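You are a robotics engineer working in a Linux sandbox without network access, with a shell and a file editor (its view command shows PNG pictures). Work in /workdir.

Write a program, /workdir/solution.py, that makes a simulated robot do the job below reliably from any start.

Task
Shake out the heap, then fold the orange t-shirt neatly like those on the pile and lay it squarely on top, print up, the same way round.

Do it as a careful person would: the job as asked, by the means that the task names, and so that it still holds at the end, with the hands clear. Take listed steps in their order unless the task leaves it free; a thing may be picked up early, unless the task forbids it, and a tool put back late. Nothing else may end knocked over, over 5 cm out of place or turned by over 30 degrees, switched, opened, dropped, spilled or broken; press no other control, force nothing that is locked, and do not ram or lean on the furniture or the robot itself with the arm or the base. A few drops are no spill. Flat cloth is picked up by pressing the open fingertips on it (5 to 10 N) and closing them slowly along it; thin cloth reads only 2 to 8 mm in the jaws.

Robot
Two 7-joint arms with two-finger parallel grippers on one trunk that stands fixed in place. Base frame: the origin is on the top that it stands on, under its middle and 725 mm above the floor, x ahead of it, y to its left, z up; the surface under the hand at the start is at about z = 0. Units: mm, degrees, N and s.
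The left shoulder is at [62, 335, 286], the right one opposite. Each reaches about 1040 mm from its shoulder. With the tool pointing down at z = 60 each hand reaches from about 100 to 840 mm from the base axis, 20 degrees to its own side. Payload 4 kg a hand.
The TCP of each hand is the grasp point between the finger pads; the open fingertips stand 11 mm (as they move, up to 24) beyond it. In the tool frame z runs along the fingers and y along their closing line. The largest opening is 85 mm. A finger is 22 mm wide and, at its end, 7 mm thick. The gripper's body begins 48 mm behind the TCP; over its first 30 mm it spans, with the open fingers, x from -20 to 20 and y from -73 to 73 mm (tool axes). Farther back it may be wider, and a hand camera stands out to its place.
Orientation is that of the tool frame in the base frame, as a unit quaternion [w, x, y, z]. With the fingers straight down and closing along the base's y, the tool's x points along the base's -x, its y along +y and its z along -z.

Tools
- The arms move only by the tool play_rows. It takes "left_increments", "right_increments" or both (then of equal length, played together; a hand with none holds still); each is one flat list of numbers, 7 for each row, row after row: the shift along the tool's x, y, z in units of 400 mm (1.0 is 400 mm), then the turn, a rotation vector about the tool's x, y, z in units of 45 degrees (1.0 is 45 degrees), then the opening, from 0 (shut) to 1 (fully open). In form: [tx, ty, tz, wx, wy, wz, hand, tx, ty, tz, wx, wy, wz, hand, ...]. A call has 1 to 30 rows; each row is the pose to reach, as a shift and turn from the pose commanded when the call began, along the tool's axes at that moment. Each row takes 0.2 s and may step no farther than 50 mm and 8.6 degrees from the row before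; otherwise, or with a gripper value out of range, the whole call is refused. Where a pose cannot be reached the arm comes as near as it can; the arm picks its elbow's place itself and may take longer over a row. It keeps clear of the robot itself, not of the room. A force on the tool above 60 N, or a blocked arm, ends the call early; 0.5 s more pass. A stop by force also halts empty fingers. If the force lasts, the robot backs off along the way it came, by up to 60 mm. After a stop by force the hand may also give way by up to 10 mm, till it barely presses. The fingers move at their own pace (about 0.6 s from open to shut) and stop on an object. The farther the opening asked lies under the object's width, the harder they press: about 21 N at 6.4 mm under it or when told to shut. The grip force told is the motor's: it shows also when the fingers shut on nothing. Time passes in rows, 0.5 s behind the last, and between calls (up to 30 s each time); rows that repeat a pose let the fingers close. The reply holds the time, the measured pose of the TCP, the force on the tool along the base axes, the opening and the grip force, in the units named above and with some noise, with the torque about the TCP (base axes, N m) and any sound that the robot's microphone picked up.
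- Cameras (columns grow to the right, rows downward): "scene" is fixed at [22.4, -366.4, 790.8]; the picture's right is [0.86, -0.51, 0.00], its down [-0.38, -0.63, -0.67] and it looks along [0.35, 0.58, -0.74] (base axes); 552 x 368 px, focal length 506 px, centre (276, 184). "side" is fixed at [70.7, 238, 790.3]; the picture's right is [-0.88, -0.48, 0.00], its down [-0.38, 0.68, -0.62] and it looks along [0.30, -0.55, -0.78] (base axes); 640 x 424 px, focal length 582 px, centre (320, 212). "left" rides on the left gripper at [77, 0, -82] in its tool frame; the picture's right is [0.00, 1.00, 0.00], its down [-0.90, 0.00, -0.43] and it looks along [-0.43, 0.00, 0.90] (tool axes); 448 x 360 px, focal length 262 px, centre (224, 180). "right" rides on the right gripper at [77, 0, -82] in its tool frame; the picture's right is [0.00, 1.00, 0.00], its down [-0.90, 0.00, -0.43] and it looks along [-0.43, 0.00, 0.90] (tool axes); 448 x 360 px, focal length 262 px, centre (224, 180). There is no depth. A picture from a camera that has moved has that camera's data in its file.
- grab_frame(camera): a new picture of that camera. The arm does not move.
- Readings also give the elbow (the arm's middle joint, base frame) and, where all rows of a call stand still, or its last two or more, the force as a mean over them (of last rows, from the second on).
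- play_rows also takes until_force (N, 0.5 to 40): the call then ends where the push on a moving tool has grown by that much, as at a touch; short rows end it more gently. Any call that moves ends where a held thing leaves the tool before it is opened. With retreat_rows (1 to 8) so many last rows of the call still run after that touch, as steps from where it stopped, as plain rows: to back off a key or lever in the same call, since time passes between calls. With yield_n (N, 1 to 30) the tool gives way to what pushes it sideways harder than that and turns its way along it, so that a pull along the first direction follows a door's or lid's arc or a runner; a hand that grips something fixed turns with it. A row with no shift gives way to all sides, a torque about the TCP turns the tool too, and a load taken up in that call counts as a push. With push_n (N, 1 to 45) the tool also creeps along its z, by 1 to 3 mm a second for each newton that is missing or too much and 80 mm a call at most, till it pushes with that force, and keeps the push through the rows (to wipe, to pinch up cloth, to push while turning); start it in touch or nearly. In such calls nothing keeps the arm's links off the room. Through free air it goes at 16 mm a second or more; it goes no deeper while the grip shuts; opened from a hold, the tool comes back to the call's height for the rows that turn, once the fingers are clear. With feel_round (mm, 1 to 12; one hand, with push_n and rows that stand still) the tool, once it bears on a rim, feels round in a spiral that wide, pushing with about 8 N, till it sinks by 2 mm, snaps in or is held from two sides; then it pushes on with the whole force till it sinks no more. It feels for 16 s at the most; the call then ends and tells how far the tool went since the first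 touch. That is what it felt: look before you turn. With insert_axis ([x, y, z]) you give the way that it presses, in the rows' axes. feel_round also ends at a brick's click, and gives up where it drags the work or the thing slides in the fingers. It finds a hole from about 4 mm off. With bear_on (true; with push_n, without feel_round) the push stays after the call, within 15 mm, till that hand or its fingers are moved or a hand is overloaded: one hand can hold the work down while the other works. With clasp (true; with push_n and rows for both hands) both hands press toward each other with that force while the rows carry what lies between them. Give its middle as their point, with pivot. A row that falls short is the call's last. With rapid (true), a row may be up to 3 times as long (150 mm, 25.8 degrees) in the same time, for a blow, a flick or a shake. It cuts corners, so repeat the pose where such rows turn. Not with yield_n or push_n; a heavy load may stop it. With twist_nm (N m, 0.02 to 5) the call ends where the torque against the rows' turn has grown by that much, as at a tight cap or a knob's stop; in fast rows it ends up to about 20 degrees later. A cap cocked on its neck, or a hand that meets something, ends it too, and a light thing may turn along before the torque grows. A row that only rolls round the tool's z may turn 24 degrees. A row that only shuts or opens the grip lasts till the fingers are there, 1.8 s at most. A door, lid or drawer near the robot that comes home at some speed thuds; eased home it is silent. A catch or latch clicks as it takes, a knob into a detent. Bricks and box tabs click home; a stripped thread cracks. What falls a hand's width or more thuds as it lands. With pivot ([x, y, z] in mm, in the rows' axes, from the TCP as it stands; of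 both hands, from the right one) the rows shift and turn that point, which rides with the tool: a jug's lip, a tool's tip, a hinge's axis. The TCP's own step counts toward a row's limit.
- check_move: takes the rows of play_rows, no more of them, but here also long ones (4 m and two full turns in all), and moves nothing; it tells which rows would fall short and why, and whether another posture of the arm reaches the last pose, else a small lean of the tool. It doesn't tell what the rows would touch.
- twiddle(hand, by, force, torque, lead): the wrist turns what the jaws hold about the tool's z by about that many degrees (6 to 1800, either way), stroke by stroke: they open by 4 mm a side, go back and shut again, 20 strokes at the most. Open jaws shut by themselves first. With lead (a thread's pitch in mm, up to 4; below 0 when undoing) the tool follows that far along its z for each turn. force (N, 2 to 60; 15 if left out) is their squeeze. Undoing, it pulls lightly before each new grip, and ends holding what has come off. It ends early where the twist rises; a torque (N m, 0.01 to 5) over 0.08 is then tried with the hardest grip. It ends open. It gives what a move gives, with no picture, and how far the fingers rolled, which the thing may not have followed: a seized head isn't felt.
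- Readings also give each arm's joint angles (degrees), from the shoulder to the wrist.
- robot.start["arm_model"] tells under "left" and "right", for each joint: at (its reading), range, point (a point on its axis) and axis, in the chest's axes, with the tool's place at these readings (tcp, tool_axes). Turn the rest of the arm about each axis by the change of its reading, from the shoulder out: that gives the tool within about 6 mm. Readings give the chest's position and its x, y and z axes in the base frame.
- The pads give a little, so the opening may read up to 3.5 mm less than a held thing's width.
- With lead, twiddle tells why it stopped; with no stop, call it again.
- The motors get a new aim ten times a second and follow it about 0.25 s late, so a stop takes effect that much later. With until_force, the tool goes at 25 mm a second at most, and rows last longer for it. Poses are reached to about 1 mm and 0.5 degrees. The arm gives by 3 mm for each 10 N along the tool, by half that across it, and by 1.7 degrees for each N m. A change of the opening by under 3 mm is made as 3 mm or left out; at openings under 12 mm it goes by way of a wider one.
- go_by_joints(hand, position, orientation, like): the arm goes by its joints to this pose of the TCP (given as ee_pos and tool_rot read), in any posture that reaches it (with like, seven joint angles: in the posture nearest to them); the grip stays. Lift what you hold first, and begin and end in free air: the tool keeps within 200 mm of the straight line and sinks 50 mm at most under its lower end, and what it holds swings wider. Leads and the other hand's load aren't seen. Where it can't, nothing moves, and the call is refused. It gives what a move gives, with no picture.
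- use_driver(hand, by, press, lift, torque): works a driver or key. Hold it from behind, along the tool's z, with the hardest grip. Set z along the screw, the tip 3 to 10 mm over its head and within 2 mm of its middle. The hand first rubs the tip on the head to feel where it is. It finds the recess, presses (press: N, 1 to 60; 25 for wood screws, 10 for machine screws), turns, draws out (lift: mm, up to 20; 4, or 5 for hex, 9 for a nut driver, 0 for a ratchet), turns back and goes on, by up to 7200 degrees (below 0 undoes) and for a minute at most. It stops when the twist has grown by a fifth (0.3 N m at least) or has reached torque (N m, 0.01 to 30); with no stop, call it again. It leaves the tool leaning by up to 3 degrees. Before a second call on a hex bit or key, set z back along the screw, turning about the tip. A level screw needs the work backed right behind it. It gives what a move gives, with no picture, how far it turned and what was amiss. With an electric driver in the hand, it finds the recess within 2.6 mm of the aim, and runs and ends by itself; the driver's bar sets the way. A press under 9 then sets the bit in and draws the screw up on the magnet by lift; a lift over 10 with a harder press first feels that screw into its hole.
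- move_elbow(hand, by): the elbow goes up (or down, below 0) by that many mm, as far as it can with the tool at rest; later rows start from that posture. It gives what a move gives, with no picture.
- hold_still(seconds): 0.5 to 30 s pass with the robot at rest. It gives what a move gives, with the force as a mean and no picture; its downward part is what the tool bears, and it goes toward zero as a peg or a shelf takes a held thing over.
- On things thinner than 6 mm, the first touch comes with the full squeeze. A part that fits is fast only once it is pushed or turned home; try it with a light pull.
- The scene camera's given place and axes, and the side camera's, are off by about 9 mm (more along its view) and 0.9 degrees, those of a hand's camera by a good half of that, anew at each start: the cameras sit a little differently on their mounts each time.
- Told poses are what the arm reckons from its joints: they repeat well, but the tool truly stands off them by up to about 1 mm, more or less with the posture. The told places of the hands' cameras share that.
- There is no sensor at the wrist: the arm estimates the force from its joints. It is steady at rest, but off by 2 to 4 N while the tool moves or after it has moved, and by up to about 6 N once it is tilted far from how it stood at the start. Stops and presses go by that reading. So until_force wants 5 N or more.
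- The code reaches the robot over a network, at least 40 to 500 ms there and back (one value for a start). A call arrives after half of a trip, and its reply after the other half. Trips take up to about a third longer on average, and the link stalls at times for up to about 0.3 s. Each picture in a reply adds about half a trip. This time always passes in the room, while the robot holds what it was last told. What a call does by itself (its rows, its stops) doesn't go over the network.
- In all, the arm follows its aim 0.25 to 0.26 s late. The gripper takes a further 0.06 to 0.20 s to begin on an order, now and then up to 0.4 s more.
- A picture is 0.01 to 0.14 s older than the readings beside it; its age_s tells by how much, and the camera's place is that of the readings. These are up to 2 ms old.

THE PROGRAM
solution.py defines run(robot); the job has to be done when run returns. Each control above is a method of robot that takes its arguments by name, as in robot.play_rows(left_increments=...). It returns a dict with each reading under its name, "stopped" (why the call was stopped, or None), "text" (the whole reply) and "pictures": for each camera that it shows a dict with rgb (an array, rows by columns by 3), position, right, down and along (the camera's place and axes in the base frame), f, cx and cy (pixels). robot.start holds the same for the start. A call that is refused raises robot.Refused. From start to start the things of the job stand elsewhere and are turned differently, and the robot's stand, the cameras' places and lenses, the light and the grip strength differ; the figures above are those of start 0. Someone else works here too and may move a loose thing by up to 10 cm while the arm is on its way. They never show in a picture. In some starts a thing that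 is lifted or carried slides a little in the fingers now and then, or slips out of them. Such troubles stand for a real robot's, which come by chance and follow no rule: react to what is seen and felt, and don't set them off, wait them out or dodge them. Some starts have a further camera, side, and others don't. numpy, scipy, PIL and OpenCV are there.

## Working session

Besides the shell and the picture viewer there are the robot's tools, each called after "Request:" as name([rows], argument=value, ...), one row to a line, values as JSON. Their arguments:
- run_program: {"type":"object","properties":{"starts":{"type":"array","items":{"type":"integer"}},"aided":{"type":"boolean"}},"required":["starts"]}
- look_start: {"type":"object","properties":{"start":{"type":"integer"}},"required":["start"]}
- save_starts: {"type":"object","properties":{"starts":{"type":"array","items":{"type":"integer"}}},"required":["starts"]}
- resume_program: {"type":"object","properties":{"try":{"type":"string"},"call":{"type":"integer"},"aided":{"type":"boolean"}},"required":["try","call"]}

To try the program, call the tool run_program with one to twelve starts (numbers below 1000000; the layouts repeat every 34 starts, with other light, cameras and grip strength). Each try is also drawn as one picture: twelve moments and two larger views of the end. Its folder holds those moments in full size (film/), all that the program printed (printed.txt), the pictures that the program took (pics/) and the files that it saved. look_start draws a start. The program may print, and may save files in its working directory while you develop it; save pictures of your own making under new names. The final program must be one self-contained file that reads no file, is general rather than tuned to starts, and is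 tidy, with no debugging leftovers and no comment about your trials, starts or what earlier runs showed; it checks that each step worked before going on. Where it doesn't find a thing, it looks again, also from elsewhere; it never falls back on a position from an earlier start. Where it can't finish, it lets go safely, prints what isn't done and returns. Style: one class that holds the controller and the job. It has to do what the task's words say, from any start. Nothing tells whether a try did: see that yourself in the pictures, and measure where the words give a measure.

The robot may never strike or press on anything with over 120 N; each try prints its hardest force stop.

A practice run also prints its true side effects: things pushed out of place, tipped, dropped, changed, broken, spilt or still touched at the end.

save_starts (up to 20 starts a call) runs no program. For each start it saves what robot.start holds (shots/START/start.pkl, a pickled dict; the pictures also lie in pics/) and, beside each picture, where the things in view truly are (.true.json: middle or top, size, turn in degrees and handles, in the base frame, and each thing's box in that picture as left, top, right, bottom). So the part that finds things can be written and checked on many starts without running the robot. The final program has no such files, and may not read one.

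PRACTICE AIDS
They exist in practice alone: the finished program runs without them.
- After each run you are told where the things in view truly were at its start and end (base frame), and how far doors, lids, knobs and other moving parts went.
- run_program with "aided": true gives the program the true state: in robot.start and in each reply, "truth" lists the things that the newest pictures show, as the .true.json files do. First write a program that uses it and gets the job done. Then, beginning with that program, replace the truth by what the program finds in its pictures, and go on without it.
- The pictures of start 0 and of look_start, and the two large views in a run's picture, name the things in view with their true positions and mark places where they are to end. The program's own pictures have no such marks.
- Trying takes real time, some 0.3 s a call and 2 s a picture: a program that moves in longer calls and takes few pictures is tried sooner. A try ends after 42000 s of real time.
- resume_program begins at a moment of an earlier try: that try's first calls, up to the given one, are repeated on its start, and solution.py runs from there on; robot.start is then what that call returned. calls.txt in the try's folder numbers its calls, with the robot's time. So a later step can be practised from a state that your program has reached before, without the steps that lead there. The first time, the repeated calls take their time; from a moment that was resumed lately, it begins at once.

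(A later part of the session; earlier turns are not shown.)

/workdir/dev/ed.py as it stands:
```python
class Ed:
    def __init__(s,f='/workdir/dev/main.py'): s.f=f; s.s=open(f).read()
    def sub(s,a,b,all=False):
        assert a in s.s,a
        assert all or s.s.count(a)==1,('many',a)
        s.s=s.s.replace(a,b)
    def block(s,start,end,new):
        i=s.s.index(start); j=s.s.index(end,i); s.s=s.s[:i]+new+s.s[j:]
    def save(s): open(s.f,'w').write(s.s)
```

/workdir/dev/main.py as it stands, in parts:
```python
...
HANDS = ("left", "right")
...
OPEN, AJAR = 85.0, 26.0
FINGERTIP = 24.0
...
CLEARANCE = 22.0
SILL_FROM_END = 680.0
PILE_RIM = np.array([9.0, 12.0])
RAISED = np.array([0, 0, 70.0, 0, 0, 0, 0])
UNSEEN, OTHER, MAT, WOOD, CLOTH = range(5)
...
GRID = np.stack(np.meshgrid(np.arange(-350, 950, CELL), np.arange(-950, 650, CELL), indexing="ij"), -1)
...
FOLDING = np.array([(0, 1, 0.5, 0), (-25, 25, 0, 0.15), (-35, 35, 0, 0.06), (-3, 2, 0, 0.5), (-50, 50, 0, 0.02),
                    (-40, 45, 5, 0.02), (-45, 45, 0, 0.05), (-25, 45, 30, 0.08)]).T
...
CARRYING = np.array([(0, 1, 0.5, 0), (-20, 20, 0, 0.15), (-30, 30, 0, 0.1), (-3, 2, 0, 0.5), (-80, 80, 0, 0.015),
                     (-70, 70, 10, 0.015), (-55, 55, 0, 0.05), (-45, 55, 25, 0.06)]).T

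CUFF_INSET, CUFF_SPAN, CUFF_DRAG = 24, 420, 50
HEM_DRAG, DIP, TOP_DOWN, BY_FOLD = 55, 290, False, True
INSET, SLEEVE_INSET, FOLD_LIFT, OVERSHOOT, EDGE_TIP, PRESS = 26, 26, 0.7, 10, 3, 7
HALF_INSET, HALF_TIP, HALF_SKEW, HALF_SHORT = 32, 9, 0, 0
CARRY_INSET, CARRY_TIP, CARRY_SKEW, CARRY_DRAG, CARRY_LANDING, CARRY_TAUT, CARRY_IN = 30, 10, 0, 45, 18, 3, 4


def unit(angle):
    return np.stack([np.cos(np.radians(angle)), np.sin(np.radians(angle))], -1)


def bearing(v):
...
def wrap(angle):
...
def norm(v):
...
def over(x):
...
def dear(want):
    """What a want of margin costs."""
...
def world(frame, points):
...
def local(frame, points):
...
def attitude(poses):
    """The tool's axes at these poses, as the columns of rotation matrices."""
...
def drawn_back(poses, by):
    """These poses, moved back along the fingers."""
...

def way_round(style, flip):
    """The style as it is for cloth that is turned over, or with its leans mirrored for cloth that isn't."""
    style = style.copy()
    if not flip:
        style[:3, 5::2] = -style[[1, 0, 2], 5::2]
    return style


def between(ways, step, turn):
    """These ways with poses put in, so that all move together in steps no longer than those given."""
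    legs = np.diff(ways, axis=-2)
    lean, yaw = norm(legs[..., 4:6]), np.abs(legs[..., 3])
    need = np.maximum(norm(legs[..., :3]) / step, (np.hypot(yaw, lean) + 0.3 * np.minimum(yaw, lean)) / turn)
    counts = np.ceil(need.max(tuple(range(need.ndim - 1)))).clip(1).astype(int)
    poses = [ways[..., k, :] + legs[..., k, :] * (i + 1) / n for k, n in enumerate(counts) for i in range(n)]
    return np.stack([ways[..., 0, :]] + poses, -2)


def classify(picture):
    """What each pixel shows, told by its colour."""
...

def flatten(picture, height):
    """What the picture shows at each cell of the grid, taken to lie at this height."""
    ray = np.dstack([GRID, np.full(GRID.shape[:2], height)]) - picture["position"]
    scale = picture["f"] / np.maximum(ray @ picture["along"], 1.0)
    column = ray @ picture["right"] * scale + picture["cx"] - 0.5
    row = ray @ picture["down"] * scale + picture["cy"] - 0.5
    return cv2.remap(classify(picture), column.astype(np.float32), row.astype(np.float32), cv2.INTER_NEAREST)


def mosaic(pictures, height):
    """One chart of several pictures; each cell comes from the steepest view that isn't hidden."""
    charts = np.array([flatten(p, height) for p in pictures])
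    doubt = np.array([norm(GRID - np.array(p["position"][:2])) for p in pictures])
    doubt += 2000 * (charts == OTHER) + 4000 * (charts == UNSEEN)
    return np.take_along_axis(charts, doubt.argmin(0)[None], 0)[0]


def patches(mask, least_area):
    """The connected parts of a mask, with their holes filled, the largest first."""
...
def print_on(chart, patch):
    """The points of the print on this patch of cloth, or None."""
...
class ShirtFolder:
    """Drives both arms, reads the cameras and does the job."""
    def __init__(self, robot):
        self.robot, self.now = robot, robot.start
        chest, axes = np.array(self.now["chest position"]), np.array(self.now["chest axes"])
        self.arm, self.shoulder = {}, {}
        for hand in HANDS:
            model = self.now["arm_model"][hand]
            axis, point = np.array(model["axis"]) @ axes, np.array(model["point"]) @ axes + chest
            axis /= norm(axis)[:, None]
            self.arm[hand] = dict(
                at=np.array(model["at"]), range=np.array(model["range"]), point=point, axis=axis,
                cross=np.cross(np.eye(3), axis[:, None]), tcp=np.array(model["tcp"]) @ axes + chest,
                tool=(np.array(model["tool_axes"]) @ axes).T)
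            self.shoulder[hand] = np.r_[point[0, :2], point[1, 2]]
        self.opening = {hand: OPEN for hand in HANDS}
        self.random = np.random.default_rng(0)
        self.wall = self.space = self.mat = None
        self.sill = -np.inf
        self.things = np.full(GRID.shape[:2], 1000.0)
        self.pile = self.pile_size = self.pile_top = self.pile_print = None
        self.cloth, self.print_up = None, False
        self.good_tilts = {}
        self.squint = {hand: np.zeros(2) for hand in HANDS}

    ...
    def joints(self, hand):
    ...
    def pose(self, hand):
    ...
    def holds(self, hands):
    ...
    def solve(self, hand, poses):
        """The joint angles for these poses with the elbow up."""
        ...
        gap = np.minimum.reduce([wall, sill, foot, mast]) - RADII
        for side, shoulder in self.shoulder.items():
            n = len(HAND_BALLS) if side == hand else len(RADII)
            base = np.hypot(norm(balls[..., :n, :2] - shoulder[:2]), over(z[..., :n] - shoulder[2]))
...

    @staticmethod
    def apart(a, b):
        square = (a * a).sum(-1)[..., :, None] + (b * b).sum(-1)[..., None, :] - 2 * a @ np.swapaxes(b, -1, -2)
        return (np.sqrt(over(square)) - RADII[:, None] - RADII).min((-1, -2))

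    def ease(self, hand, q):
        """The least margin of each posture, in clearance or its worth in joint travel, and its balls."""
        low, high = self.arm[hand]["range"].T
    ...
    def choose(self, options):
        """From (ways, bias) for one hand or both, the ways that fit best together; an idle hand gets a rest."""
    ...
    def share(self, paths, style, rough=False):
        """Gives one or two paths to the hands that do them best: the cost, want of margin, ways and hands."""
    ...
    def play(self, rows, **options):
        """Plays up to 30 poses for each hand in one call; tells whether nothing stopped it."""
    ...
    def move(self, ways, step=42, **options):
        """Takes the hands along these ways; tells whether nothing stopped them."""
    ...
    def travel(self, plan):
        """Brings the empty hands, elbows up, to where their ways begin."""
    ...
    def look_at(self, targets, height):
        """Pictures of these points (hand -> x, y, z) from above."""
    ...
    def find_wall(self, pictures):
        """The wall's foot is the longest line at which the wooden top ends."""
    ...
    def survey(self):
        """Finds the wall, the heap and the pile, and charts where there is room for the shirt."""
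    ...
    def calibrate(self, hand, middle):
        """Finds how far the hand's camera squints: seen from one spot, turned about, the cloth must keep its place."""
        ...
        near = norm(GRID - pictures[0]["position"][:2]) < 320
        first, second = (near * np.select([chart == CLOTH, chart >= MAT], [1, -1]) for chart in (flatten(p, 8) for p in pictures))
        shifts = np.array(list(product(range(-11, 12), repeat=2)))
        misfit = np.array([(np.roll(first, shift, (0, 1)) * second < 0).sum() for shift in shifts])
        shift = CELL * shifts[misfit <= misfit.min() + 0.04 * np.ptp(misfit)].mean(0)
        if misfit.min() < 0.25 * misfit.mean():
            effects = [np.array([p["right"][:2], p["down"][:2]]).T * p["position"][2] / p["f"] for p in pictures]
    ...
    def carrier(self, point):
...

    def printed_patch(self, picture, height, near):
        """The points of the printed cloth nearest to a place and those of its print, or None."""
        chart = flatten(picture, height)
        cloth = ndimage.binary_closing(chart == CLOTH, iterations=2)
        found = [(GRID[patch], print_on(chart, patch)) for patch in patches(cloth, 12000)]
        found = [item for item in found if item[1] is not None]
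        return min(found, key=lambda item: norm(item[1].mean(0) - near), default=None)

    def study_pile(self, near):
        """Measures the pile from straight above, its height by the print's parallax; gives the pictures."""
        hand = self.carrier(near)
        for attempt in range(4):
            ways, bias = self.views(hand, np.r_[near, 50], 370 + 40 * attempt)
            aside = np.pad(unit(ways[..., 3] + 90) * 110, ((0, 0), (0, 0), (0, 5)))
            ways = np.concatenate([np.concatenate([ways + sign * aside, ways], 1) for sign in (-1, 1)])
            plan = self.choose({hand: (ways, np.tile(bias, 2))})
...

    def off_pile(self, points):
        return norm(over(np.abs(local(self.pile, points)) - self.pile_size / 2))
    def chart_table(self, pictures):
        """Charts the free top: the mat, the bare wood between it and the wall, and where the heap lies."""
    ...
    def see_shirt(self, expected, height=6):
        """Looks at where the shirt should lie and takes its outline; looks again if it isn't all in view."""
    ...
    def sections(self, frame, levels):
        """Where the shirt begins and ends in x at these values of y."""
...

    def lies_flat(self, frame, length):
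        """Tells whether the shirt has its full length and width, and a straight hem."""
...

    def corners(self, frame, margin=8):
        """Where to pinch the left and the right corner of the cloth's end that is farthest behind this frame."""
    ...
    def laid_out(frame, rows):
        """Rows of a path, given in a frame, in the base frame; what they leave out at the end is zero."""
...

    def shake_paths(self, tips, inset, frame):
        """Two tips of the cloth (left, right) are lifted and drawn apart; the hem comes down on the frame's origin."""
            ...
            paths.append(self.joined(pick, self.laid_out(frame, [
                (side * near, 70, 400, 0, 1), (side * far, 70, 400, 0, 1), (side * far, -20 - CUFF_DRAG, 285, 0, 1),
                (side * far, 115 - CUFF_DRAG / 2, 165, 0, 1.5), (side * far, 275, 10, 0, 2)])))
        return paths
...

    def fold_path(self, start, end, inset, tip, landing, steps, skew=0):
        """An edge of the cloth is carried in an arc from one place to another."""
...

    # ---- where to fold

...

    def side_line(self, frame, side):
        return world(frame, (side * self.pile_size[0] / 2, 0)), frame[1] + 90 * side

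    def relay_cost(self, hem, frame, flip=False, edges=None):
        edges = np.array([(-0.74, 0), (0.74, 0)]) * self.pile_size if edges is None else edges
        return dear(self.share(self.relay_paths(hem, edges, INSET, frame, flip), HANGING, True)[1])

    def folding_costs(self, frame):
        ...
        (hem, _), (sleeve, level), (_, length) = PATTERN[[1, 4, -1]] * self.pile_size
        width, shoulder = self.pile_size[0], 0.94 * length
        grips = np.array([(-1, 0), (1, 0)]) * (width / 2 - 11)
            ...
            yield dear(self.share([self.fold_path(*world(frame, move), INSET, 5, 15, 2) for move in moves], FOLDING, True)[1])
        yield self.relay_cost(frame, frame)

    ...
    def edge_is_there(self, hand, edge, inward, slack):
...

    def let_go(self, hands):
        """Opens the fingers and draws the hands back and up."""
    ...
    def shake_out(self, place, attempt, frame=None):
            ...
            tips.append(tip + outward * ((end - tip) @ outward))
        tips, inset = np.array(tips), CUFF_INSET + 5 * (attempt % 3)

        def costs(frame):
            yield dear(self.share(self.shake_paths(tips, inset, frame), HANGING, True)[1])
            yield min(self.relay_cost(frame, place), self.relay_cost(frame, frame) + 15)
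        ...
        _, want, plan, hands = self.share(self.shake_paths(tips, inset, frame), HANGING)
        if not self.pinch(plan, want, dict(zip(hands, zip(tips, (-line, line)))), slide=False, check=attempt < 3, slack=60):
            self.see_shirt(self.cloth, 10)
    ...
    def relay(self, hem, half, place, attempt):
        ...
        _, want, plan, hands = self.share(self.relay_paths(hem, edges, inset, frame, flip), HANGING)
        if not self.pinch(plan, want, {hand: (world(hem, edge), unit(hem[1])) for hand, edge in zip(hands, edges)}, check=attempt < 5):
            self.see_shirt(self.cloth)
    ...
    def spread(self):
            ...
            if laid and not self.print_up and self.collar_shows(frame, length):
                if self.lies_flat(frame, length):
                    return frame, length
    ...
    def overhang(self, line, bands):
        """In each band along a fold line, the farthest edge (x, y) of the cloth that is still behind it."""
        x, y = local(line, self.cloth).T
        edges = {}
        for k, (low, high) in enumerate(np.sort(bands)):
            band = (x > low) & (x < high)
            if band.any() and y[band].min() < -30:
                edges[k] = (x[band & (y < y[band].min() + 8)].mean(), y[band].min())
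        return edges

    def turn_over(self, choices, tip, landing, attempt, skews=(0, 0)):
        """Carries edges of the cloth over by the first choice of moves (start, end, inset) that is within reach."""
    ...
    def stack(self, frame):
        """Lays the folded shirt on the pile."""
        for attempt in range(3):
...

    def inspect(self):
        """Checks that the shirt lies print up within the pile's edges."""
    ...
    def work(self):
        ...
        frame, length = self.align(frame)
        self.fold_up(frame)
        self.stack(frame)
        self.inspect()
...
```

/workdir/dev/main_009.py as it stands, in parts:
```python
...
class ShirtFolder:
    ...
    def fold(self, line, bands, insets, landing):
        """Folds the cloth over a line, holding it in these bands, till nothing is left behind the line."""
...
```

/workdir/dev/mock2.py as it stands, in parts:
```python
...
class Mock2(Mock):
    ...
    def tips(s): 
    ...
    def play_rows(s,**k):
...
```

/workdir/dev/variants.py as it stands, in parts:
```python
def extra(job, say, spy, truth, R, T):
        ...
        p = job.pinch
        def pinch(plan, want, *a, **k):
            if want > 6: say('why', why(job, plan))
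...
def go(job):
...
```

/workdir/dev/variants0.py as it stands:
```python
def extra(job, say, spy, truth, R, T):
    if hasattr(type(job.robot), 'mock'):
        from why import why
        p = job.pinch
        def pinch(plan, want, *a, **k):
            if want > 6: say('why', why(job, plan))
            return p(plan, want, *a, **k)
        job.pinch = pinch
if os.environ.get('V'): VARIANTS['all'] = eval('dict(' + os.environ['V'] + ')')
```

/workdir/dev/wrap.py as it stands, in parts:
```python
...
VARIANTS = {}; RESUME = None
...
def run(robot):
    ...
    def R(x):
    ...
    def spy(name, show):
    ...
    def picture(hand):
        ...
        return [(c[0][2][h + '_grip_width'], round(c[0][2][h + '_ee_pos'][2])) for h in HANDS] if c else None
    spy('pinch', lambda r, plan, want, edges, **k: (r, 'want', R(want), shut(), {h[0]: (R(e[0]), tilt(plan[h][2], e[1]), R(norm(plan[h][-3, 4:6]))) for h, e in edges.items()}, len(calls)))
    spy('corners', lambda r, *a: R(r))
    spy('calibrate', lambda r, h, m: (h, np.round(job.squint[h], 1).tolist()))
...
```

```bash
cd /workdir; python3 - <<'E'
import sys; sys.path.insert(0,'dev')
from ed import Ed
e=Ed()
e.block("CUFF_INSET, CUFF_SPAN","\n\ndef unit","""CUFF_INSET, CUFF_SPAN, CUFF_DRAG = 24, 420, 50
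HEM_DRAG, DIP = 55, 290
INSET, FOLD_LIFT, OVERSHOOT, EDGE_TIP, PRESS = 26, 0.9, 10, 3, 8
HEM_WIDTH, SHOULDER_WIDTH = 0.9, 0.9
HALF_INSET, HALF_TIP, LONGER, ROLL = 28, 6, 0, False
CARRY_INSET, CARRY_TIP, CARRY_DRAG, CARRY_LANDING, CARRY_TAUT, CARRY_IN = 30, 10, 45, 16, 4, 4
""")
e.sub("PILE_RIM = np.array([9.0, 12.0])","PILE_RIM = np.array([10.0, 13.0])")
e.block("def way_round","def between","")
e.block("def flatten","def mosaic",'''def flatten(picture, height, image=None):
    """What the picture (or an image made of it) shows at each cell of the grid, taken to lie at this height."""
    ray = np.dstack([GRID, np.full(GRID.shape[:2], height)]) - picture["position"]
    scale = picture["f"] / np.maximum(ray @ picture["along"], 1.0)
    column = ray @ picture["right"] * scale + picture["cx"] - 0.5
    row = ray @ picture["down"] * scale + picture["cy"] - 0.5
    image = classify(picture) if image is None else image
    return cv2.remap(image, column.astype(np.float32), row.astype(np.float32), cv2.INTER_NEAREST)


''')
e.sub("np.select([chart == CLOTH, chart >= MAT], [1, -1])","np.select([chart == MAT, chart > MAT], [1, -1])")
e.sub("product(range(-11, 12), repeat=2)","product(range(-13, 14), repeat=2)")
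e.sub("if misfit.min() < 0.25 * misfit.mean():","if misfit.min() < 0.4 * misfit.mean():")
e.block("    def printed_patch","    def study_pile",'''    def printed_patch(self, picture, height, near):
        """The points of the printed cloth nearest to a place and those of its print, or None."""
        chart = flatten(picture, height)
        cloth = ndimage.binary_closing(chart == CLOTH, iterations=2)
        found = [(patch, print_on(chart, patch)) for patch in patches(cloth, 12000)]
        found = [item for item in found if item[1] is not None]
        if not found:
            return None
        patch, printed = min(found, key=lambda item: norm(item[1].mean(0) - near))
        # A sunlit board has the cloth's hue, but is paler.
        depth = flatten(picture, height, cv2.cvtColor(cv2.GaussianBlur(picture["rgb"], (0, 0), 0.9), cv2.COLOR_RGB2HSV)[..., 1])
        deep = depth > 0.85 * np.percentile(depth[ndimage.binary_erosion(patch, iterations=6) & (chart == CLOTH)], 25)
        return GRID[(patches(ndimage.binary_closing(patch & deep), 12000) + [patch])[0]], printed

''')
e.sub('''    def off_pile(self''','''    def feel_pile(self):
        """Measures the pile's height with a light touch."""
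        hand = self.carrier(self.pile[0])
        ways = np.array([[np.r_[self.pile[0], self.pile_top + rise, yaw, 0, 0, AJAR] for rise in (130, 65, -10)] for yaw in range(0, 360, 20)])
        plan = self.choose({hand: (ways, 0.03 * np.abs(self.solve(hand, ways[:, 0]) - self.joints(hand)).max(1))})
        self.travel(plan)
        self.move({hand: plan[hand][1:2]})
        if self.move({hand: plan[hand][2:]}, step=3, until_force=6):
            raise RuntimeError("the pile isn't where it was seen")
        height = self.pose(hand)[2] - FINGERTIP + 2
        self.move({hand: plan[hand][:1]})
        return height

    def off_pile(self''')
e.block("    def lies_flat","    def corners",'''    def lies_flat(self, frame, length, slack):
        """Tells whether the shirt has its full length and width, and a straight hem."""
        cuts = self.sections(frame, length * np.array([0.1, 0.2, 0.3, 0.4, 0.47, 0.75, 0.82])) / self.pile_size[0]
        x, y = local(frame, self.cloth).T
        hem = [y[np.abs(x - at) < 8].min(initial=100) for at in self.pile_size[0] * np.linspace(-0.65, 0.65, 7)]
        wide = np.abs(cuts).min() > 0.74 and np.abs(cuts[:5]).max() < 0.95 + slack / 200
        return wide and length > 1.79 * self.pile_size[1] - slack and np.ptp(hem) < 24 + slack / 2

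''')
e.block("    @staticmethod\n    def edge_grip","    @staticmethod\n    def joined",'''    @staticmethod
    def edge_grip(edge, inset, tip):
        """The first row of a path that pinches an edge from behind, with the outer finger just off the cloth."""
        return edge[0], edge[1] + inset / 2 - 8, 9 + (inset / 2 + 12) * np.sin(np.radians(tip)), 0, 0, inset + 10, tip

''')
e.sub("def shake_paths(self, tips, inset, frame):","def shake_paths(self, tips, inset, hang, frame):")
e.sub('''(side * far, -20 - CUFF_DRAG, 285, 0, 1),
                (side * far, 115 - CUFF_DRAG / 2, 165, 0, 1.5), (side * far, 275, 10, 0, 2)])))''','''(side * far, -20 - CUFF_DRAG, hang, 0, 1),
                (side * far, 0.4 * hang - CUFF_DRAG / 2, 0.58 * hang, 0, 1.5), (side * far, hang - 10, 10, 0, 2)])))''')
e.sub("(side * near, 70, 400, 0, 1), (side * far, 70, 400, 0, 1),","(side * near, 70, 410, 0, 1), (side * far, 70, 410, 0, 1),")
e.block("    def fold_path","    # ---- where to fold",'''    def fold_path(self, start, end, inset, tip, landing, steps):
        """An edge of the cloth is carried in an arc from one place to another."""
        line = ((start + end) / 2, bearing(end - start))
        reach, u = norm(end - start) / 2 - inset, np.linspace(0, 1, steps + 1)[1:]
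        along = reach * (u - 0.5 - np.cos(np.pi * u) / 2) + OVERSHOOT * u
        height = 6 + (landing - 6) * u + FOLD_LIFT * reach * over(np.sin(np.pi * u)) ** 0.8
        grip = self.edge_grip(local(line, start), inset, tip)
        return self.laid_out(line, [grip] + [(0, y, z, 0, 2 * t) for y, z, t in zip(along, height, u)])

    def carry_paths(self, end, corners, length, inset, level):
        """The folded shirt is lifted by the corners of its fold, turned over and laid on the pile, its collar first."""
        hang, top = length - corners[:, 1].mean() - inset / 2, length + CARRY_DRAG
        goal = (world(self.pile, (0, -length / 2)), end[1] + wrap(self.pile[1] + 180 - end[1]))
        pivot = self.shoulder[self.carrier(self.pile[0])][:2]
        a, b = world(end, (0, 0.8 * hang)) - pivot, world(goal, (0, -top)) - pivot
        frames = [(pivot + (norm(a) + t * (norm(b) - norm(a))) * unit(bearing(a) + t * wrap(bearing(b) - bearing(a))),
                   end[1] + t * (goal[1] - end[1])) for t in (0, 0.25, 0.5, 0.75)]
        paths = []
        for corner, side in zip(corners, (-1, 1)):
            x, last = corner[0] + side * CARRY_TAUT, corner[1] + inset / 2
            pick = self.laid_out(end, [self.edge_grip(corner, inset, CARRY_TIP), (x, 0.3 * hang, 0.5 * hang, 0, 0.25)])
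            swing = [self.laid_out(frame, [(x, 0, hang + level + 30, 0, 0.6 + 0.1 * k)]) for k, frame in enumerate(frames)]
            lay = self.laid_out(goal, [(x, -y, z + level, 0, stage) for y, z, stage in (
                (top, hang + 15, 1), (top - 10, hang - 8, 1), (top - 0.45 * (top - last), 0.6 * hang, 1.4),
                (last + 0.17 * hang, 0.28 * hang, 1.85), (last, CARRY_LANDING, 2))])
            paths.append(np.concatenate([pick, *swing, lay]))
        return paths

''')
e.block("    def side_line","    def relay_cost",'''    def side_line(self, frame, side):
        """The frame whose x axis is a side fold, heading for the shirt's middle."""
        ends = np.array([(side * HEM_WIDTH / 2, 0), (side * SHOULDER_WIDTH / 2, 1.8)]) * self.pile_size
        return world(frame, ends[0]), frame[1] + bearing(ends[1] - ends[0]) + 90 * (side - 1)

''')
e.block("        width, shoulder = self.pile_size","        yield self.relay_cost(frame, frame)",'''        width, crease = HEM_WIDTH * self.pile_size[0], length - self.pile_size[1]
        grips = np.array([(-1, 0), (1, 0)]) * (width / 2 - 10)
        paths = self.carry_paths((world(frame, (0, crease)), frame[1]), grips, self.pile_size[1], CARRY_INSET, self.pile_top + 5)
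        yield dear(self.share(paths, CARRYING, True)[1])
        folds = [[((side * x, y), (side * (width - x), y)) for x, y in ((hem, 25), (sleeve, level))] for side in (-1, 1)]
        for moves in folds + [zip(grips, grips + [0, 2 * crease])]:
            yield dear(self.share([self.fold_path(*world(frame, move), INSET, 5, 15, 2) for move in moves], FOLDING, True)[1])
''')
e.block("    def pinch(","    def let_go",'''    def nip(self, edges, slide):
        """Presses the fingertips on the cloth and shuts them; if the hand slides, its inner finger stays in place."""
        shut, rows = np.array([0, 0, 0, 0, 0.2, 0.4, 0.6, 0.8, 1, 1, 1]), {}
        for hand, (_, inward) in edges.items():
            rows[hand] = np.tile(self.pose(hand), (len(shut), 1))
            rows[hand][:, :2] += shut[:, None] * inward * (self.opening[hand] / 2 if slide else 4)
            rows[hand][:, 6] *= (1 - shut) * (self.opening[hand] * (1 - shut) > 12)
        return self.play(rows, push_n=PRESS)

    def nip_deeper(self, plan, edges, flip):
        """Pinches again with both fingertips on the cloth, and fits the rest of the plan to the deeper hold."""
        ways = {}
        for hand, (_, inward) in edges.items():
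            way, here = plan[hand], self.pose(hand)
            down = np.r_[here[:2], way[2, 2:4], way[2, 4:6] - (way[2, 4:6] @ inward) * inward, 36]
            ways[hand] = [drawn_back(here, 25), drawn_back(down, 25), drawn_back(down, 25), drawn_back(down, 8), down]
            closing = attitude(way[2:])[:, :2, 1]
            closing *= np.sign(closing[0] @ inward) * (-1 if flip else 1)
            way[2:, :2] += 18 * np.linspace(0, 1.2, len(closing)).clip(0, 1)[:, None] * closing
        return self.move(ways) and self.nip(edges, False)

    def pinch(self, plan, want, edges, check, slack=28, slide=True, flip=True):
        """Pinches the cloth at these edges (hand -> point, way in); tells whether all hands hold it, else they let go."""
        if want > CLEARANCE + 5:
            raise RuntimeError("the cloth lies out of the arms' reach")
        self.travel(plan)
        arrived = self.move({hand: plan[hand][1:2] for hand in edges})
        if arrived and (not check or all(self.edge_is_there(hand, *edges[hand], slack) for hand in edges)):
            if self.move({hand: [drawn_back(plan[hand][2], by) for by in (22, 8, 0)] for hand in edges}) and self.nip(edges, slide):
                missed = {hand: edge for hand, edge in edges.items() if self.now[hand + "_grip_width"] < 1.35}
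                if (not missed or self.nip_deeper(plan, missed, flip)) and self.holds(edges):
                    return True
        self.let_go(edges)
        return False

''')
e.sub("        tips, inset = np.array(tips), CUFF_INSET + 5 * (attempt % 3)","        tips, inset, hang = np.array(tips), CUFF_INSET + 5 * (attempt % 3), 285 if frame is None else 335")
e.sub("self.shake_paths(tips, inset, frame)","self.shake_paths(tips, inset, hang, frame)",True)
e.sub("slide=False, check=attempt < 3, slack=60)","attempt < 3, slack=60, slide=False)")
e.sub("zip(hands, edges)}, check=attempt < 5)","zip(hands, edges)}, attempt < 5, flip=flip)")
e.sub('''        for hand in HANDS:
            self.calibrate(hand, world(frame, outline).mean(0))
''','''        for hand in HANDS:
            if not self.squint[hand].any():
                self.calibrate(hand, world(frame, outline).mean(0))
''')
e.sub("if self.lies_flat(frame, length):","if self.lies_flat(frame, length, 3 * attempt):")
e.block("    def turn_over","    def inspect",'''    def turn_over(self, choices, inset, tip, landing, attempt):
        """Carries edges of the cloth over by the first choice of moves (start, end) that is within reach."""
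        best = (np.inf,)
        for moves in choices:
            paths = [self.fold_path(start, end, inset + 3 * attempt, tip, landing, 6) for start, end in moves]
            best = min(best, (*self.share(paths, FOLDING)[1:], moves, paths), key=lambda item: item[0])
            if best[0] < 10:
                break
        want, plan, hands, moves, paths = best
        edges = {hand: (move[0], unit(path[0, 3])) for hand, move, path in zip(hands, moves, paths)}
        if self.pinch(plan, want, edges, attempt < 2, slack=40):
            self.lay({hand: plan[hand][3:-2] for hand in hands})
        self.see_shirt(self.cloth, 0.6 * landing)

    def fold_side(self, frame, length, side):
        """Folds one side in, held at the hem and the sleeve, till nothing is left beyond the fold."""
        line = self.side_line(frame, side)
        bands = [side * np.array([(low, low + 22), (0.55 * length, high * length)]) for low, high in ((14, 0.9), (14, 0.72), (40, 0.66))]
        for attempt in range(4):
            if not self.overhang(line, bands[0]):
                return
            choices = [[world(line, [(x, y), (x, -y)]) for x, y in self.overhang(line, band)] for band in bands]
            self.turn_over(filter(None, choices), INSET, EDGE_TIP, 10, attempt)
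        if self.overhang(line, bands[0]):
            raise RuntimeError("a fold doesn't stay")

    def fold_up(self, frame, rest):
        """Folds the lower end of the shirt up, so that this length is left."""
        for attempt in range(4):
            y = local(frame, self.cloth)[:, 1]
            if np.ptp(y) < rest + 50:
                return
            corners = self.corners(frame)
            ends = np.c_[corners[:, 0] - corners[:, 0].mean(), 2 * (y.max() - rest - 12) - corners[:, 1]]
            self.turn_over([list(zip(world(frame, corners), world(frame, ends)))], HALF_INSET, HALF_TIP, 20, attempt)
        raise RuntimeError("the last fold doesn't stay")

    def stack(self, frame):
        """Lays the folded shirt on the pile; gives the height at which it lies."""
        self.study_pile(self.pile[0])
        level = self.feel_pile()
        for attempt in range(3):
            x, y = local(frame, self.cloth).T
            end = (world(frame, (np.percentile(x, (3, 97)).mean(), np.percentile(y, 1))), frame[1])
            corners = self.corners(end, 8 + CARRY_IN)
            paths = self.carry_paths(end, corners, np.ptp(np.percentile(y, (1, 99.8))), CARRY_INSET + 4 * attempt, level)
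            _, want, plan, hands = self.share(paths, CARRYING)
            edges = {hand: (world(end, corner), unit(end[1])) for hand, corner in zip(hands, corners)}
            if self.pinch(plan, want, edges, attempt < 2, slack=50):
                if not self.lay({hand: plan[hand][3:-2] for hand in hands}):
                    raise RuntimeError("the folded shirt slipped out of the fingers")
                return
            self.see_shirt(self.cloth, 12)
            self.study_pile(self.pile[0])
        raise RuntimeError("the folded shirt can't be picked up")

''')
e.sub('''        edges = {}
        for k, (low, high) in enumerate(np.sort(bands)):''','''        edges = []
        for low, high in np.sort(bands):''')
e.sub("edges[k] = (x[band & (y < y[band].min() + 8)].mean(), y[band].min())","edges.append((x[band & (y < y[band].min() + 8)].mean(), y[band].min()))")
e.sub("        self.fold_up(frame)\n","        if ROLL:\n            self.fold_up(frame, length - 100)\n        self.fold_up(frame, self.pile_size[1] + LONGER)\n")
e.sub('''"""Lays the folded shirt on the pile; gives the height at which it lies."""''','''"""Lays the folded shirt on the pile."""''')
e.save()
e=Ed('dev/wrap.py')
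e.sub("lambda r, plan, want, edges, **k: (r,","lambda r, plan, want, edges, *a, **k: (r,")
e.sub("    spy('corners'","    spy('feel_pile', lambda r: (R(r), job.now['text'].count('stopped')))\n    spy('nip_deeper', lambda r, plan, edges, flip: (list(edges), r, W()))\n    spy('corners'")
e.save()
E
cp dev/variants0.py dev/variants.py; cat dev/mock2.py; cat dev/allmock.sh
```

```text
# kinematic mock with drawn pictures and a toy shirt
import sys,os,pickle,json,glob,importlib.util; sys.path.insert(0,'/workdir/dev')
from mock import *
from main import GRID,CELL,world,local,PATTERN,unit as U,bearing,norm
def load(path):
    sp=importlib.util.spec_from_file_location('sol',path); m=importlib.util.module_from_spec(sp); sp.loader.exec_module(m); return m
PILES={21:((-20,-600),0),23:((-60,-500),0)}
if os.path.exists('/workdir/dev/piles.json'): PILES.update({int(k):v for k,v in json.load(open('/workdir/dev/piles.json')).items()})
class Mock2(Mock):
    mock=0
    def __init__(s,st):
        super().__init__(st); s.a,s.n,s.tt,s.wd,s.re=table(st); T=s.start['truth']
        p=[x for x in T if x['name'].startswith('folded') and x['centre'][2]>28]
        s.pile=(np.array(p[0]['centre'][:2]),p[0]['yaw']+90) if p else (np.array(PILES[st%34][0],float),PILES[st%34][1])
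        h=[x for x in T if x['name'].startswith('orange')][0]; c=np.array(h['centre'][:2]); ax=bearing(np.array(h['own_corners'][2][:2])-c)
        s.shirt=[world((c,ax),[(0,132),(30,110),(85,30),(80,-50),(25,-95),(5,-120),(-20,-90),(-85,-40),(-80,40),(-25,105)])]; s.book=None; s.stage=0; s.held={}; s.z=8
    def tips(s): 
        out={}
        for h in HANDS: p,R,_,_=s.arm[h].fk(s.q[h]); out[h]=p+24*R[:,2]
        return out
    def play_rows(s,**k):
        before=s.tips(); w0=dict(s.w); r=super().play_rows(**k); now=s.tips()
        if len(s.held)==2 and now['left'][2]>300: s.high=(now['left']+now['right'])[:2]/2
        for h in HANDS:
            if w0[h]>1 and s.w[h]<1: s.held[h]=now[h][:2]
        if s.held and all(s.w[h]>1 for h in s.held):
            rel={h:before[h][:2] for h in s.held}; s.stage+=1; box=lambda x0,x1,y0,y1:[(x0,y0),(x1,y0),(x1,y1),(x0,y1)]
            if s.stage<=2:
                hd=bearing(rel['left']-rel['right'])+90; mid=(rel['left']+rel['right'])/2
                if (U(hd)@(s.high-mid)>0)!=(s.stage==2): hd+=180
                if s.stage==1: s.f=(mid-U(hd)*345,hd); s.shirt=[world(s.f,box(-160,160,80,350)),world(s.f,[(-230,345),(230,345),(160,290),(-160,290)])]; s.book=world(s.f,box(-55,55,300,345))
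                else: s.f=(mid-U(hd)*26,hd); H=PATTERN*[189,229]; s.shirt=[world(s.f,np.r_[H,H[::-1]*[-1,1]])]; s.book=None
            elif s.stage<=4:
                P=local(s.f,s.shirt[0]); side=np.sign(local(s.f,next(iter(s.held.values())))[0]); P[:,0]=side*np.minimum(side*P[:,0],95); s.shirt=[world(s.f,P)]
            elif s.stage==5: P=local(s.f,s.shirt[0]); P[:,1]=np.maximum(P[:,1],200) if local(s.f,next(iter(s.held.values())))[1]<200 else np.minimum(P[:,1],200); s.shirt=[world(s.f,P)]; s.z=18
            else: s.shirt=[]
            s.held={}
        return r
    def grab_frame(s,camera):
        p,R,_,_=s.arm[camera].fk(s.q[camera]); pic=dict(position=p+R@[77,0,-82],right=R@[0,1,0],down=R@[-.903,0,-.43],along=R@[-.43,0,.903],f=262,cx=224,cy=180)
        im=np.full((360,448,3),(215,212,210),np.uint8)
        u,v=np.meshgrid((np.arange(448)-223.5)/262,(np.arange(360)-179.5)/262); ray=pic['along']+u[...,None]*pic['right']+v[...,None]*pic['down']; ok=ray[...,2]<-.02; ray=ray[...,:2]/np.minimum(ray[...,2:],-.02); XY={}
        def poly(P,z,col):
            if z not in XY: XY[z]=(pic['position'][:2]+ray*(z-pic['position'][2])).astype('f4')
            o=P.min(0)-4; m=np.zeros(((P.max(0)-o+4)/2).astype(int)[::-1],'u1'); cv2.fillPoly(m,[np.round((P-o)*4).astype(np.int32)],1,shift=3)
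            im[(cv2.remap(m,((XY[z]-o)/2).astype('f4'),None,cv2.INTER_NEAREST)>0)&ok]=col
        TB=lambda d0,d1,v0,v1:np.array([s.n*(s.wd-d)+s.tt*(s.re+v) for d,v in ((d0,v0),(d0,v1),(d1,v1),(d1,v0))]); box=lambda x0,x1,y0,y1:[(x0,y0),(x1,y0),(x1,y1),(x0,y1)]
        poly(TB(0,800,0,1600),0,(190,155,105)); poly(TB(200,790,10,1590),0,(95,125,100)); poly(TB(200,370,70,305),10,(190,190,200))
        for c,r in (((60,330),55),((60,-330),55),((-15,0),60)): poly(np.array(c)+r*U(np.arange(0,360,30)),0,(220,220,220))
        poly(world(s.pile,box(-110,110,-130,140)),6,(190,155,105))
        for P in s.shirt: poly(P,s.z,(215,120,55))
        if s.book is not None: poly(s.book,s.z,(240,240,240))
        poly(world(s.pile,box(-89,89,-108,108)),48,(215,120,55)); poly(world(s.pile,box(-55,55,-58,8)),48,(240,240,240))
        F=np.array([(0,300),(85,240),(105,215),(135,215),(135,270),(90,330),(90,360),(0,360)]); cv2.fillPoly(im,[F],(50,50,50)); cv2.fillPoly(im,[F*[-1,1]+[448,0]],(50,50,50))
        pic['rgb']=im; pic['cx']+=(4 if camera=='left' else -2); pic['cy']+=(-3 if camera=='left' else 5); r=s.reply(); r['pictures']={camera:pic}; return r
if __name__=='__main__':
    os.makedirs('/tmp/m',exist_ok=True); os.chdir('/tmp/m')
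    for st in map(int,sys.argv[1:]): load('/workdir/solution.py').run(Mock2(st))
#!/bin/bash
# runs the mock on the given layouts (default all), two at a time
mkdir -p /tmp/m; L=${@:-$(seq 0 33)}
echo $L | tr ' ' '\n' | OMP_NUM_THREADS=1 OPENBLAS_NUM_THREADS=1 xargs -P2 -I{} sh -c 'python3 /workdir/dev/mock2.py {} > /tmp/m/{}.log 2>&1'
for s in $L; do echo -n "$s: "; grep -E "choose_place|pinch|why|Not done|Error|route|False, " /tmp/m/$s.log | sed -E "s/^\[[^]]*\] //; s/pinch \(True, 'want', ([0-9]+).*/w\1/; s/choose_place \((.*), 'n', .*/(\1)/; s/'//g; s/, /,/g; s/route \((.*)\)/R\1/" | tr '\n' ' '; tail -1 /tmp/m/$s.log | cut -c1-12; done
```

```bash
cd /workdir; python3 - <<'E'
import sys; sys.path.insert(0,'dev')
from ed import Ed
e=Ed('dev/mock2.py')
e.sub("        before=s.tips(); w0","""        if k.get('until_force')==6:
            n=[a for a in k if 'increments' in a][0]; k[n]=k[n][:7*14]; r=super().play_rows(**k); r['stopped']='touch'; return r
        before=s.tips(); w0""")
e.save()
E
cat dev/main.py dev/wrap.py > solution.py; timeout 570 dev/allmock.sh 31 1 21 23 5 7 9 32; cat /tmp/m/31.log | cut -c1-150 | tail -22
```

```text
31: ([250,-15],167,room,43,[0,0,0,0,0]) ([400,-30],135,room,59,[0,0]) w0 w0 w0 w0 w0 w0 [  21 232.9]
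1: ([255,-194],593,room,34,[16,0,0,1,0]) ([400,-45],120,room,78,[0,1]) w0 w0 w0 R[l,l,r],17 w0 w0 why l:baser5@12/15=15 l:stretch0@14/15=15 l:miss5 w7 [ 101 263.4]
21: Not done: the shirt isnt neatly on the pile,because the heap and the pile arent both to be seen [   1  18.1]
23: ([104,-203],246,room,-32,[36,2,0,6,38]) ([149,1],181,room,81,[1,4]) w0 w3 R[r,r,l],18 w0 w0 R[r,l,l],22 R[l,l,r,r],26 w0 why l:foot2@2/15=5 l:mast5@2/15=21 l:baser5@9/15=5 l:stretch0@14/15=6 l:miss7 r:miss6 apart@4.0=11 w17 R[l,r,lr],18 [ 316 286.2]
5: ([374,315],469,room,12,[0,0,0,0,0]) ([430,150],150,room,46,[0,0]) w0 w0 R[r,l,r],22 w0 w0 w0 w0 [  45 262.8]
7: ([392,349],106,room,38,[0,1,0,0,0]) ([460,135],150,room,45,[2,0]) w1 w0 w0 w0 w0 w0 [  49 242.0]
9: ([219,-62],144,room,13,[1,1,0,0,1]) ([370,-75],225,room,51,[0,1]) w0 w0 w0 R[l,r,l],22 w0 w0 w0 R[r,l,l],39 [  51 275.3]
32: ([284,-34],305,room,-7,[0,0,2,3,5]) ([205,0],180,room,48,[0,2]) w0 w1 R[r,l,lr],19 w0 R[l,l,r],16 w0 R[r,l,r],20 w0 w0 [ 108 271.0]
[  15 126.2] swing ('right', True, 0)
[  15 131.5] pinch (True, 'want', 0, None, {'r': ([486, -236], 'l-3p2', 30), 'l': ([183, -233], 'l-3p12', 35)}, 0)
[  15 142.2] swing ('left', True, 0)
[  16 142.2] see_shirt #22 c0 area 115 print False 
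[  16 142.2] fold_side done
[  17 150.2] pinch (True, 'want', 0, None, {'r': ([556, 82], 'l-3p0', 29), 'l': ([285, 209], 'l-3p3', 28)}, 0)
[  17 160.5] swing ('left', True, 0)
[  17 160.5] see_shirt #26 c0 area 82 print False 
[  17 160.5] fold_side done
[  17 160.5] align [[[546, -82], 167], 433]
[  17 160.5] corners [[-84, -4], [84, -3]]
[  19 168.7] pinch (True, 'want', 0, None, {'r': ([530, -166], 'l-6p0', 22), 'l': ([567, -1], 'l-6p7', 4)}, 0)
[  19 183.7] swing ('right', True, 0)
[  19 183.7] see_shirt #30 c0 area 44 print False 
[  19 191.8] swing ('right', True, 0)
[  19 193.1] study_pile ([[408, -448], 17], [192, 232], 47, 'T', False)
[  19 200.7] feel_pile (50, 0)
[  19 200.7] corners [[-81, -1], [81, -1]]
[  21 207.8] swing ('left', True, 0)
[  21 213.1] pinch (True, 'want', 0, None, {'r': ([334, -118], 'l-10p0', 25), 'l': ([371, 40], 'l-10p0', 33)}, 0)
[  21 232.9] swing ('left', True, 0)
[  21 232.9] end  None
```

```bash
cd /workdir; cat /tmp/m/21.log | cut -c1-200; cat runs/009_start21/log.txt | cut -c1-160 | head -12; cat > /tmp/t.py <<'E'
import sys,os; sys.path.insert(0,'/workdir/dev')
from mock2 import *
import main,cv2
r=Mock2(21); job=main.ShirtFolder(r); ims=[]
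pic=job.picture
def p(h): q=pic(h); ims.append(q['rgb'][...,::-1]); return q
job.picture=p
try: job.survey()
except Exception as e: print(e)
print(job.wall)
cv2.imwrite('/tmp/a.jpg',cv2.resize(np.hstack(ims),None,fx=.6,fy=.6))
E
python3 /tmp/t.py
```

```text
[   0   0.0] 21 None
[   0   6.1] swing ('right', True, 0)
[   0   9.1] swing ('left', True, 0)
[   0  12.1] swing ('right', True, 0)
[   1  15.1] swing ('left', True, 0)
[   1  18.1] swing ('right', True, 0)
Not done: the shirt isn't neatly on the pile, because the heap and the pile aren't both to be seen
[   1  18.1] end  None
[   0   0.0] 21 None
[  17   4.7] swing ('right', True, 0)
[  28   7.0] swing ('left', True, 2)
[  39  10.0] swing ('right', True, 1)
[  66  16.9] swing ('right', True, 4)
[  71  18.3] study_pile ([[-73, -643], 17], [188, 225], 49, 'T', ([-87.0, -649.0, 37.0], 16.0))
[  71  18.3] survey ('wall', 488, 1)
[ 106  29.2] swing ('right', True, 1)
[ 108  29.2] see_shirt #8 area 27 print False T own[[205, -392], [274, -368], [351, -456], [211, -307]] neck[368, -374, 5] open0.21 top111.0
[ 111  29.2] choose_place ([220, -45], 195, 'room', 57, [0, 0], 'n', 0)
[ 144  39.8] swing ('right', True, 2)
[1213  51.4] pinch (True, 'want', 0, [7.0, 5.9], {'l': ([187, -290], 7, 34), 'r': ([355, -447], 8, 23)})
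the heap and the pile aren't both to be seen
(array([ 498.78453039, -257.26519337]), np.float64(1.821050114831175))
```

View /tmp/a.jpg

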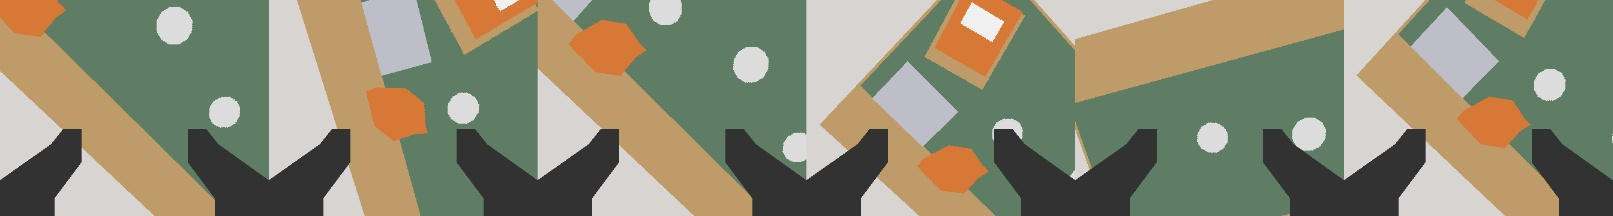

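```bash
cd /workdir; cat > /tmp/t.py <<'E'
import sys,os; sys.path.insert(0,'/workdir/dev')
from mock2 import *
import main,cv2
r=Mock2(21); job=main.ShirtFolder(r); P=[]
pic=job.picture
def p(h): q=pic(h); P.append(q); return q
job.picture=p
try: job.survey()
except Exception as e: print(e)
C=np.array([(0,0,0),(128,128,128),(0,160,0),(80,160,200),(0,100,255)],'u1')
cv2.imwrite('/tmp/a.png',np.hstack([C[c][:400,:400][::-1,::-1] for c in (main.flatten(P[3],25),main.mosaic(P[:4],25),main.mosaic(P,25))]))
E
python3 /tmp/t.py
```

```text
the heap and the pile aren't both to be seen
```

View /tmp/a.png

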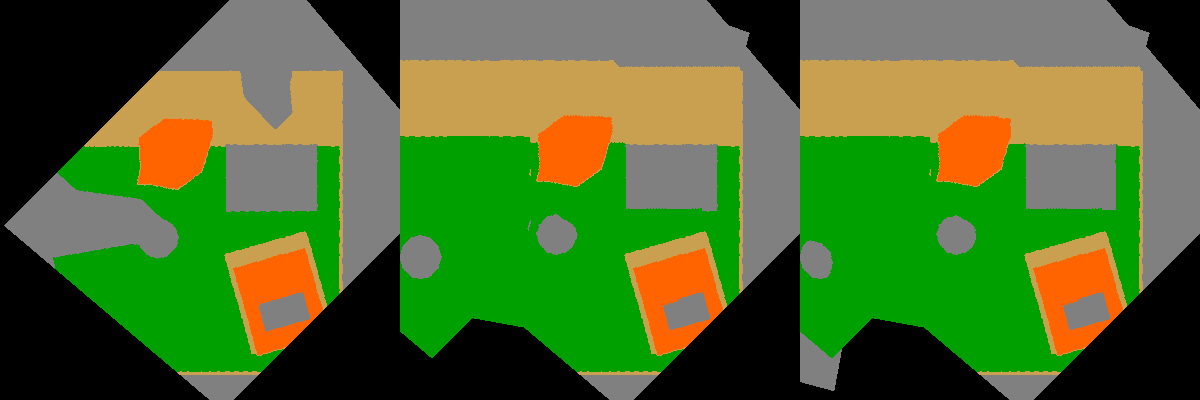

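```bash
cd /workdir; python3 - <<'E'
import sys; sys.path.insert(0,'dev')
from ed import Ed
e=Ed()
e.block("        for spots in ([(340, 60)","        raise RuntimeError(\"the heap and the pile",'''        spots = np.array([[(340, 60), (290, -440)], [(420, -120), (120, -600)], [(300, 300), (480, -480)], [(120, 560), (-60, -560)]], float)
        spots -= over(local(self.wall, spots)[..., 1:] + 260) * unit(self.wall[1])
        looks = [dict(zip(HANDS, pair)) for pair in spots]
        for _ in range(len(looks) + 2):
            if not looks:
                break
            pictures += self.look_at({hand: np.r_[spot, 0] for hand, spot in looks.pop(0).items()}, 540)
            chart = mosaic(pictures[2:], 25)
            found = [(patch, print_on(chart, patch)) for patch in patches(chart == CLOTH, 12000)]
            found.sort(key=lambda item: 0 if item[1] is None else -len(item[1]))
            if len(found) > 1 and found[0][1] is not None:
                self.find_wall(pictures)
                self.cloth = GRID[found[1][0]]
                self.chart_table(pictures + self.study_pile(GRID[found[0][0]].mean(0)))
                return
            middles = [GRID[patch].mean(0) for patch, _ in found if cut_off(chart, patch)]
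            looks[:0] = [{self.carrier(middle): middle} for middle in middles[:1]]
''')
e.sub('''def print_on(''','''def cut_off(chart, patch):
    return (chart[ndimage.binary_dilation(patch, iterations=3)] == UNSEEN).any()


def print_on(''')
e.sub("if not (chart[ndimage.binary_dilation(patch, iterations=3)] == UNSEEN).any():","if not cut_off(chart, patch):")
e.save()
E
cat dev/main.py dev/wrap.py > solution.py; timeout 570 dev/allmock.sh 21 0; V="ROLL=True,HEM_WIDTH=1.05,SHOULDER_WIDTH=0.86" timeout 200 dev/allmock.sh 31;  cat /tmp/m/31.log | cut -c1-150 | tail -22
```

```text
21: ([139,-162],249,room,-24,[26,0,0,12,8]) ([187,-16],183,room,50,[0,1]) w0 R[l,l,r],72 w1 w0 w0 R[l,r,lr],23 w1 why l:mast13@10/15=17 l:baser5@7/15=20 l:stretch0@12/15=17 r:joint1@12/15=20 apart@12.5=6 w16 R[l,r,l,r],35 [ 151 293.8]
0: ([195,-13],165,room,-12,[0,0,1,2,0]) ([280,-15],165,room,45,[1,0]) w0 R[r,l,r],22 w0 R[r,l,r],22 w0 w0 w0 w0 [  49 246.0]
31: ([250,-15],167,room,43,[0,0,0,1,0]) ([400,-30],135,room,59,[0,0]) w0 w0 w0 w0 w0 R[r,l,r],23 w0 [  19 231.2]
[  14 139.0] see_shirt #22 c0 area 115 print False 
[  14 139.0] fold_side done
[  16 147.0] pinch (True, 'want', 0, None, {'r': ([553, 83], 'l-3p1', 29), 'l': ([284, 210], 'l-3p3', 30)}, 0)
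[  16 157.5] swing ('left', True, 0)
[  16 157.5] see_shirt #26 c0 area 82 print False 
[  16 157.5] fold_side done
[  16 157.5] align [[[546, -82], 167], 433]
[  16 157.5] corners [[-85, -4], [84, -3]]
[  17 160.5] swing ('left', True, 0)
[  17 163.5] swing ('right', True, 0)
[  17 169.7] pinch (True, 'want', 0, None, {'r': ([531, -166], 'l-6p0', 18), 'l': ([567, -1], 'l-6p0', 17)}, 0)
[  17 173.5] route (['r', 'l', 'r'], 23)
[  17 184.2] swing ('right', True, 0)
[  17 184.2] see_shirt #30 c0 area 45 print False 
[  17 189.9] swing ('right', True, 0)
[  18 191.2] study_pile ([[408, -448], 17], [191, 231], 49, 'T', False)
[  18 199.0] feel_pile (51, 0)
[  18 199.0] corners [[-81, -1], [81, -2]]
[  19 206.1] swing ('left', True, 0)
[  19 211.4] pinch (True, 'want', 0, None, {'r': ([334, -117], 'l-10p0', 26), 'l': ([371, 41], 'l-10p0', 28)}, 0)
[  19 231.2] swing ('right', True, 0)
[  19 231.2] end  None
```

```bash
cd /workdir; cp dev/variants0.py dev/variants.py; cat >> dev/variants.py <<'E'
VARIANTS.update({
 16: dict(HEM_WIDTH=.93, SHOULDER_WIDTH=.86),
 18: dict(HEM_WIDTH=.85, SHOULDER_WIDTH=.92),
 20: dict(HEM_WIDTH=.87, SHOULDER_WIDTH=.87),
 24: dict(ROLL=True, HEM_WIDTH=1.03, SHOULDER_WIDTH=.86),
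 25: dict(ROLL=True, HEM_WIDTH=1.0, SHOULDER_WIDTH=.88, CARRY_DRAG=25),
 28: dict(CARRY_DRAG=20),
 29: dict(LONGER=12),
 8: dict(CARRY_TAUT=10, CARRY_IN=0),
 12: dict(HEM_WIDTH=.87, SHOULDER_WIDTH=.87, CARRY_DRAG=70),
 33: dict(CARRY_TIP=16, CARRY_INSET=38),
})
E
cat dev/main.py dev/wrap.py > solution.py; cp dev/main.py dev/main_015.py
```

```text
(no output)
```

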